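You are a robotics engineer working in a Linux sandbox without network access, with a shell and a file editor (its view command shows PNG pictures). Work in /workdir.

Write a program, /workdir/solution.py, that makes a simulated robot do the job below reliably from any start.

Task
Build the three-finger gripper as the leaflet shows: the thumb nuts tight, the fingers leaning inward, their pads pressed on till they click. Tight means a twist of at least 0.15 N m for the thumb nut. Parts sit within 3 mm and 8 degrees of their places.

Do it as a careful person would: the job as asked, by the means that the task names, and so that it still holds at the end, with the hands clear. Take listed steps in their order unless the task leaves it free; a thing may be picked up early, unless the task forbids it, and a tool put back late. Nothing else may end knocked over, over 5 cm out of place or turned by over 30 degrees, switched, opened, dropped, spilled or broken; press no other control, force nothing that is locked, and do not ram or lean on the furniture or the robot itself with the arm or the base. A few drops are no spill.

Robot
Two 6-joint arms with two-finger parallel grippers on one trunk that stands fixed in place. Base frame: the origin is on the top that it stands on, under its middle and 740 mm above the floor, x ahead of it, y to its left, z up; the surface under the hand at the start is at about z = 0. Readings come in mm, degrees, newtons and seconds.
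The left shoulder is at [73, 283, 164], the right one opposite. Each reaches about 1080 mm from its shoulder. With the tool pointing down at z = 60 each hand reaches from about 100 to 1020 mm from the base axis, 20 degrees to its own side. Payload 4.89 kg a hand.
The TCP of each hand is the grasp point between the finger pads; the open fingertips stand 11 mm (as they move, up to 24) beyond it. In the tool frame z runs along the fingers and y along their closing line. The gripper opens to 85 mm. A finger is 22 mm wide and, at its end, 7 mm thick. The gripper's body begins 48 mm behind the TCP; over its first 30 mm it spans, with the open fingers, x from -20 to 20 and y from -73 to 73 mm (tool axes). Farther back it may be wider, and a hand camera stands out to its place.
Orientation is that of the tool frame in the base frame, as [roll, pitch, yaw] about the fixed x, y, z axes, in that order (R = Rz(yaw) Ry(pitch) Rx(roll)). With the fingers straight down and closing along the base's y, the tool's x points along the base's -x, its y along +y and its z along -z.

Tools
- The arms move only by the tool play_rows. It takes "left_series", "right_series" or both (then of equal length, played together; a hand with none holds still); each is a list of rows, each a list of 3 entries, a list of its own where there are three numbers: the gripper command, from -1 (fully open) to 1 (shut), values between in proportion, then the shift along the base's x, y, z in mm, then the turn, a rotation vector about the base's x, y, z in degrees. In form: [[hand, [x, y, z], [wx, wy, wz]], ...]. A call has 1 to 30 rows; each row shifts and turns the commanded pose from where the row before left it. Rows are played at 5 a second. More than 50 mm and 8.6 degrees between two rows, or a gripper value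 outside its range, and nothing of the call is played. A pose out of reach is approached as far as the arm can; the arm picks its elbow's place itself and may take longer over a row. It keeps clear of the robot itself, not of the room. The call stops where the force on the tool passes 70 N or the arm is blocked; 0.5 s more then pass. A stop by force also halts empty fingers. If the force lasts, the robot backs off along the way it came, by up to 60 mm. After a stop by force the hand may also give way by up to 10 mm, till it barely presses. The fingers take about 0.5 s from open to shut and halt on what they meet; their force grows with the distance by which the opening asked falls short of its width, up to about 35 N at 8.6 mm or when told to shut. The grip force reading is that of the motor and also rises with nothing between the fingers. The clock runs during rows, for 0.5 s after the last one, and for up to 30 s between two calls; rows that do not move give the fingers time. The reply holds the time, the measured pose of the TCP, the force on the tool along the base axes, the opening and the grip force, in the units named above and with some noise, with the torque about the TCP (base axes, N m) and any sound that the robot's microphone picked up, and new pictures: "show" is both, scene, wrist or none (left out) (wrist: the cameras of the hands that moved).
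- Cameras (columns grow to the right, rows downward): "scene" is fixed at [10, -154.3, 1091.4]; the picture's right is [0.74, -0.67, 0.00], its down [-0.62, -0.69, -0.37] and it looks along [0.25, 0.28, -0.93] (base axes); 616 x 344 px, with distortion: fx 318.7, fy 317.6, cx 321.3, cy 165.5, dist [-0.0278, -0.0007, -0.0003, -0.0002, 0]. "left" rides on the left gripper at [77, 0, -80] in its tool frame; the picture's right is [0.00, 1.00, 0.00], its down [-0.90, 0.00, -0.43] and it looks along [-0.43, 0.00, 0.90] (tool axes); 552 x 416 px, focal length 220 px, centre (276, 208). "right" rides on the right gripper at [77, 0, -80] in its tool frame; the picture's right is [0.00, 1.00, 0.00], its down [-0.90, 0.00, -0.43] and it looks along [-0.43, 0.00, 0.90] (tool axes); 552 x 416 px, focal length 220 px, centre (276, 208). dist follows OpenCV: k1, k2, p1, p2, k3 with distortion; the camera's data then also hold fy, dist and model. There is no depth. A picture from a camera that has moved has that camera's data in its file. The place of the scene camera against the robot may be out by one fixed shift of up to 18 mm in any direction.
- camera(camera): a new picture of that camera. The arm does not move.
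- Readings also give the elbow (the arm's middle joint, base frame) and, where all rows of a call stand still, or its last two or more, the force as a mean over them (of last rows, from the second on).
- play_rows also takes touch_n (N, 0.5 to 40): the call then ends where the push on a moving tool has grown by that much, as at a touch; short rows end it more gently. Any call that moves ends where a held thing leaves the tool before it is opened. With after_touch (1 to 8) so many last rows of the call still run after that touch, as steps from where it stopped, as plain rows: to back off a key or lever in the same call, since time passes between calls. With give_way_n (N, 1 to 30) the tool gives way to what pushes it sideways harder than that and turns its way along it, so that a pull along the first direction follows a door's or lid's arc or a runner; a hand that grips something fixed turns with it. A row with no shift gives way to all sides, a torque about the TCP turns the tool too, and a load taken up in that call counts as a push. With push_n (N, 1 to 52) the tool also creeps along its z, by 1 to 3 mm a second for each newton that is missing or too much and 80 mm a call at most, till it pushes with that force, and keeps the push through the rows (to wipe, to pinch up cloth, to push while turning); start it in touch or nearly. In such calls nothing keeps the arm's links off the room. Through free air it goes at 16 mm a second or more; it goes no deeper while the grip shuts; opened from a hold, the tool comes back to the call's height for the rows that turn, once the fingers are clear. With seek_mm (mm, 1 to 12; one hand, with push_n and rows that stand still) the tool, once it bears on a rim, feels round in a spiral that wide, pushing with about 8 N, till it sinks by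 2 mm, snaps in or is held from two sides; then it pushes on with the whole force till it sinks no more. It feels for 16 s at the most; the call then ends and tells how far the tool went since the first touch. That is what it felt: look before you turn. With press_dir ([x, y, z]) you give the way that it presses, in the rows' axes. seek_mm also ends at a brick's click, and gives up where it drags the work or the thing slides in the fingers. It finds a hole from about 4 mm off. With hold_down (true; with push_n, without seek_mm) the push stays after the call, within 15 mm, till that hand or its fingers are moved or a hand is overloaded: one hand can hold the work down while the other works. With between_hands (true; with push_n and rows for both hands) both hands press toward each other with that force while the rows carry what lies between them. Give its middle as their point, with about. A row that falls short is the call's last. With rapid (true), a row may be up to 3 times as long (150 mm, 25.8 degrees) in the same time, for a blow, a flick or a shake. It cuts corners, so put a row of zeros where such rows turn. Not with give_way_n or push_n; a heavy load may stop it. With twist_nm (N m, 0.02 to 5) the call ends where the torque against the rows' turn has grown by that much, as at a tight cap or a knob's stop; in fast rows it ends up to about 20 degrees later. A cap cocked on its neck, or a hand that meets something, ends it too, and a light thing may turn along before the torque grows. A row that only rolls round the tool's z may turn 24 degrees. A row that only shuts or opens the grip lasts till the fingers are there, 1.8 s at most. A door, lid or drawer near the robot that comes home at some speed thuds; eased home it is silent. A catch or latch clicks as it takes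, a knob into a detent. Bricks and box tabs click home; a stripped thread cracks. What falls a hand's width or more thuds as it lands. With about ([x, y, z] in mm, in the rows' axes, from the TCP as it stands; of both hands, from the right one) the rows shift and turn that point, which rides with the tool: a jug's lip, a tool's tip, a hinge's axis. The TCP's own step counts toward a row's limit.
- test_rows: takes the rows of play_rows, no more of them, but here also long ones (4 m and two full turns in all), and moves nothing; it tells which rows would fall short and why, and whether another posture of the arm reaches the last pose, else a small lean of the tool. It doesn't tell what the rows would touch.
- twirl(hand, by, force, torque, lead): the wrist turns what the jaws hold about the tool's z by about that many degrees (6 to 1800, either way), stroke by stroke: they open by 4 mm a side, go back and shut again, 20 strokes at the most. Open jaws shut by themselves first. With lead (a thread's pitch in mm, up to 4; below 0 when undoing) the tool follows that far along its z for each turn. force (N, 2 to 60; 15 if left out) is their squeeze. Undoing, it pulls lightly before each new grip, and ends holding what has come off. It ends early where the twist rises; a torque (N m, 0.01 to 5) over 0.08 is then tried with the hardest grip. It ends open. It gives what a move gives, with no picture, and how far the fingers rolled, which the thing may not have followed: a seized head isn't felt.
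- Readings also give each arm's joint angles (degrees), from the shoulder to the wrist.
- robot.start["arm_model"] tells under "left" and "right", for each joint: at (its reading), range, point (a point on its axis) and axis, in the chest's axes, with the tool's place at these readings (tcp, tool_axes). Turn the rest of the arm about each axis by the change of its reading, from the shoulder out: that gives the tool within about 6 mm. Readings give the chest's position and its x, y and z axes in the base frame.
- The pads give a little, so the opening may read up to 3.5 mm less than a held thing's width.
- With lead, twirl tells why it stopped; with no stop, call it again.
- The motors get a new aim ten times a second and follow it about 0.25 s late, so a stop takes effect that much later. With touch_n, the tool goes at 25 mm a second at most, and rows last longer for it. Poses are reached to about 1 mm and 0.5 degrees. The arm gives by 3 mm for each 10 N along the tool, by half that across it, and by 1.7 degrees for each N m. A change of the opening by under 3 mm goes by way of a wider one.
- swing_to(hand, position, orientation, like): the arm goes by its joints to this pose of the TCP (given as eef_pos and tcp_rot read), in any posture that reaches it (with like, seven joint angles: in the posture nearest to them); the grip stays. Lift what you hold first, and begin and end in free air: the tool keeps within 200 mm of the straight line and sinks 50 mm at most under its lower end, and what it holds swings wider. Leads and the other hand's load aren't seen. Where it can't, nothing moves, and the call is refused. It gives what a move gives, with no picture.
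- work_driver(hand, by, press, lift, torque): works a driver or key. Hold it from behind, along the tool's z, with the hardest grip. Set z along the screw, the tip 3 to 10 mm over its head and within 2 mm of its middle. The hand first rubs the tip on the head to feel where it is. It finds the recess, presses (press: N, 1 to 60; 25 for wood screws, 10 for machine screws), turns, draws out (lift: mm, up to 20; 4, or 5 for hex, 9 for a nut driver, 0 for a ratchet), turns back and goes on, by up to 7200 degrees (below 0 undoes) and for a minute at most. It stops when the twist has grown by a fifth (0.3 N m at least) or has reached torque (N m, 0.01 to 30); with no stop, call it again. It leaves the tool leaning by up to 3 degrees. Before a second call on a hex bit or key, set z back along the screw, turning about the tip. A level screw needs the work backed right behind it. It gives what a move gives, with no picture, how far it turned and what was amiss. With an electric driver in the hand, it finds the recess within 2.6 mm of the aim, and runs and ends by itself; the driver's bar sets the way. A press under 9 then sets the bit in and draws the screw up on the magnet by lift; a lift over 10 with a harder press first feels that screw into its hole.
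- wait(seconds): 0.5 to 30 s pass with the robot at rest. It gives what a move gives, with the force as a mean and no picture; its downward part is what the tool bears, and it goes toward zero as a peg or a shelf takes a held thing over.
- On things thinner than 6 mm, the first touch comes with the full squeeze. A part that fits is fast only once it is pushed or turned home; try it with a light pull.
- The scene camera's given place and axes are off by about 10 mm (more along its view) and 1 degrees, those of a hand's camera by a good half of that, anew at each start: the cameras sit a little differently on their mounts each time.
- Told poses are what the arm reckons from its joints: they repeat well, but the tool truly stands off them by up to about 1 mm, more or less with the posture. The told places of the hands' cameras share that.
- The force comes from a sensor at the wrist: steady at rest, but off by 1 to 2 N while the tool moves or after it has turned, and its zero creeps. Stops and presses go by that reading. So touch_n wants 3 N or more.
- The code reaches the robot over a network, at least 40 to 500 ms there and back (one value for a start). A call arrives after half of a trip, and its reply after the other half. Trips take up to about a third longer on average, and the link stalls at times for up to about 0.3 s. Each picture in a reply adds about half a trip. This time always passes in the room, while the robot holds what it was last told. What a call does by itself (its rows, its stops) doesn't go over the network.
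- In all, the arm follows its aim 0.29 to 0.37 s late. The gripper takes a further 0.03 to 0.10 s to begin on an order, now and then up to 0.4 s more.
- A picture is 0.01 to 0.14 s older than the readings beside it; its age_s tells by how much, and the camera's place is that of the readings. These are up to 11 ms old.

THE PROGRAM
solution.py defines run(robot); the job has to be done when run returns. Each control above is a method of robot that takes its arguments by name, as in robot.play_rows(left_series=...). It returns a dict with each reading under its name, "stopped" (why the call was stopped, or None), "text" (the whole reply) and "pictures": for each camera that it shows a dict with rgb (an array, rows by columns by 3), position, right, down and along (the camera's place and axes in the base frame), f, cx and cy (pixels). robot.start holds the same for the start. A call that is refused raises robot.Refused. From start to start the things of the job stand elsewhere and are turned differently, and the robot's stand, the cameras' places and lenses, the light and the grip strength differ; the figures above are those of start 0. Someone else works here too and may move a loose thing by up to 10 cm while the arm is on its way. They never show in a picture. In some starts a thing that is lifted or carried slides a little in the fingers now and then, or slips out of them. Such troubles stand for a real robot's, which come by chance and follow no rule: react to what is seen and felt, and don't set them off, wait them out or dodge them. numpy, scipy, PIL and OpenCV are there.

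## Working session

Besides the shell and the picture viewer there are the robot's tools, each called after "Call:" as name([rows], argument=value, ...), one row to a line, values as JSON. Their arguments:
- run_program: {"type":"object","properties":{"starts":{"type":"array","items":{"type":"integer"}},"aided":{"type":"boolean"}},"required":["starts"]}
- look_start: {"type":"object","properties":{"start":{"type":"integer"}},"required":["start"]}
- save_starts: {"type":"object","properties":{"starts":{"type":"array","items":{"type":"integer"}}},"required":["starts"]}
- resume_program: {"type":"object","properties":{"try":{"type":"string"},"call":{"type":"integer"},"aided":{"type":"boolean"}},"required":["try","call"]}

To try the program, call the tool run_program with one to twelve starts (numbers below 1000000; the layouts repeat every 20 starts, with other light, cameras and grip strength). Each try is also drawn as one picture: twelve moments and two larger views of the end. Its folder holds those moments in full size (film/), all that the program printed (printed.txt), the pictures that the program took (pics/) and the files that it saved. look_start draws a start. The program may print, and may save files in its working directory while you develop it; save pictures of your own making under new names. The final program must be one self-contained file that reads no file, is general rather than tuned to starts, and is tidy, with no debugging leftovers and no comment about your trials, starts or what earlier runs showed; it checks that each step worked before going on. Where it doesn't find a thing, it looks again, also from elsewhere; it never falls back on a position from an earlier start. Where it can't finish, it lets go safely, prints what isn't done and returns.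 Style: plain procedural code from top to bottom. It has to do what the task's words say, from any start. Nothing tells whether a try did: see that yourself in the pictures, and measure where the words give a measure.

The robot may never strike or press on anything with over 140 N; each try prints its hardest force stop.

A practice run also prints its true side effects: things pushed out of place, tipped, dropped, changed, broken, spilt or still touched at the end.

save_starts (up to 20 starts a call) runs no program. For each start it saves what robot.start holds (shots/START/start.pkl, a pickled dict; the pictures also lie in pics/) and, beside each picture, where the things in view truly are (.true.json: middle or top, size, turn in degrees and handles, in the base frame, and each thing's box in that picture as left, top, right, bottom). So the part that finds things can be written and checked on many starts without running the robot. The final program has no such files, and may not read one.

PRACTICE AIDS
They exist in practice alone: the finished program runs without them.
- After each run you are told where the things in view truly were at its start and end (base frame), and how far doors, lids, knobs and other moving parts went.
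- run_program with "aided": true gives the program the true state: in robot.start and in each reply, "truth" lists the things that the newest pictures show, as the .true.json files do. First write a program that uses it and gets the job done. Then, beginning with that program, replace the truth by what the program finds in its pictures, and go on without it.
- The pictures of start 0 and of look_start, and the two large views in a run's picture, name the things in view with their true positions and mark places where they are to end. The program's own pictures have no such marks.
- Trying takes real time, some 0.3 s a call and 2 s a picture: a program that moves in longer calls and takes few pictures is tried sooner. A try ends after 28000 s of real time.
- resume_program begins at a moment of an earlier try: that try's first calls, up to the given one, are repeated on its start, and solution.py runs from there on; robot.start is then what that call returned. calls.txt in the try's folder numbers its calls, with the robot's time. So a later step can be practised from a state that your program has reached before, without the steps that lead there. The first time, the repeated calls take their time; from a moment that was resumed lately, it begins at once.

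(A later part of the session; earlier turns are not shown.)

View /workdir/runs/031_start233/film.png

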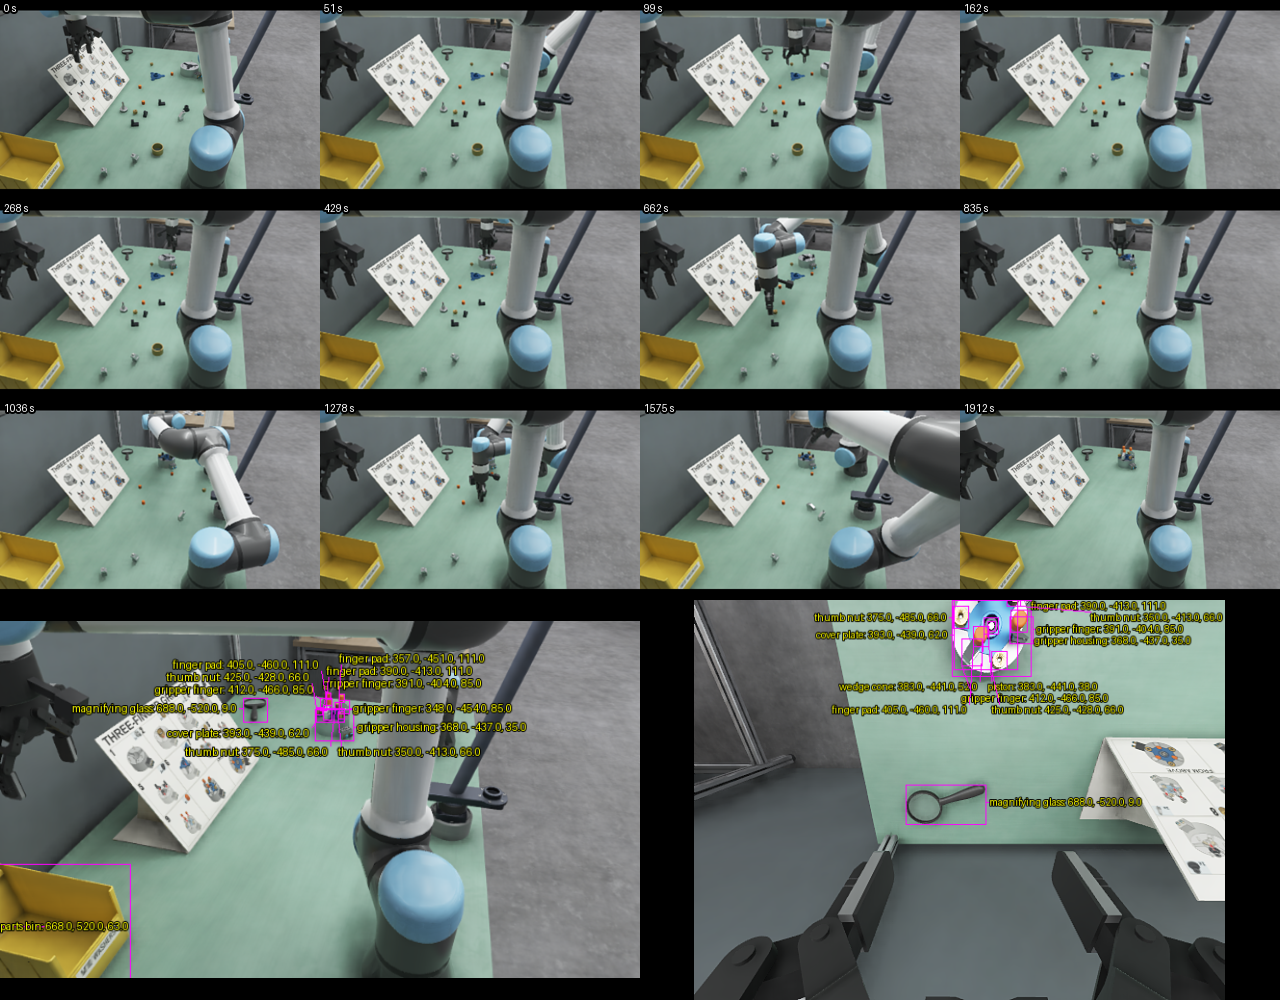

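```bash
cd /workdir && python3 - <<'E'
import glob,cv2,numpy as np,os,re
T=[]
for d in sorted(glob.glob('runs/031*')):
    f=max(glob.glob(d+'/pics/*.png'),key=lambda p:int(re.match(r'\d+',os.path.basename(p)).group()))
    im=cv2.resize(cv2.imread(f)[60:300,156:396],(280,280),interpolation=cv2.INTER_CUBIC)
    cv2.putText(im,d[14:]+' '+os.path.basename(f),(4,16),0,0.5,(0,0,255),1);T.append(im)
cv2.imwrite('tmp/a.png',np.vstack([np.hstack(T[:5]),np.hstack(T[5:])]))
E
cmp solution.py dev/final_v1.py && cmp solution.py runs/031_start100/solution.py && echo same
```

```text
same
```

View /workdir/tmp/a.png

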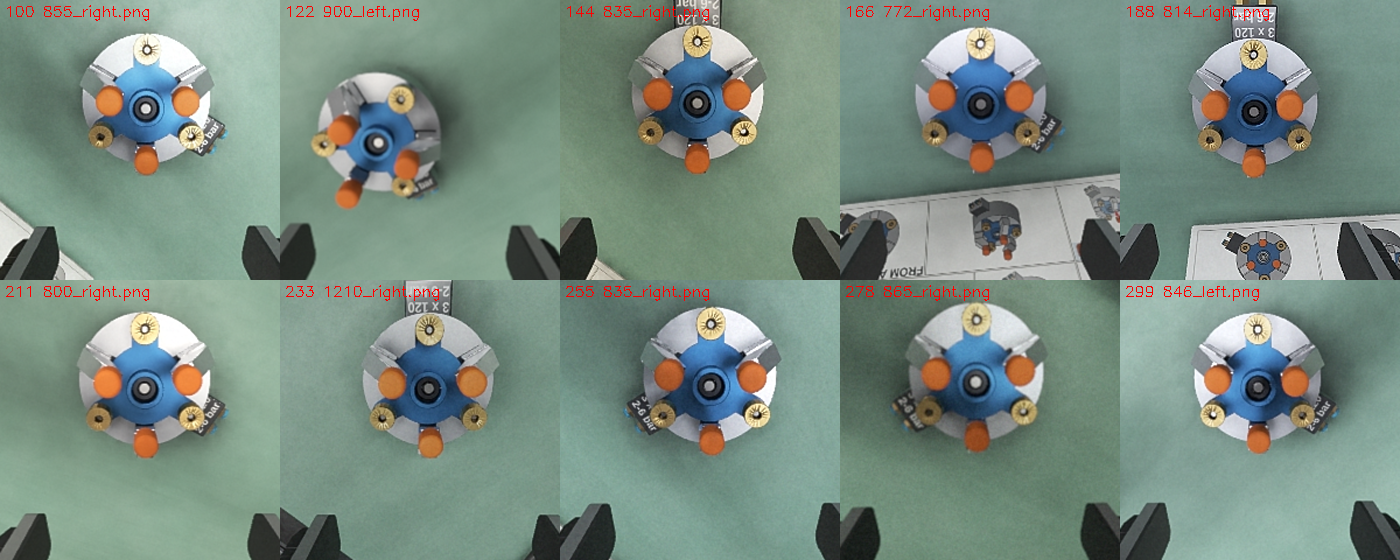

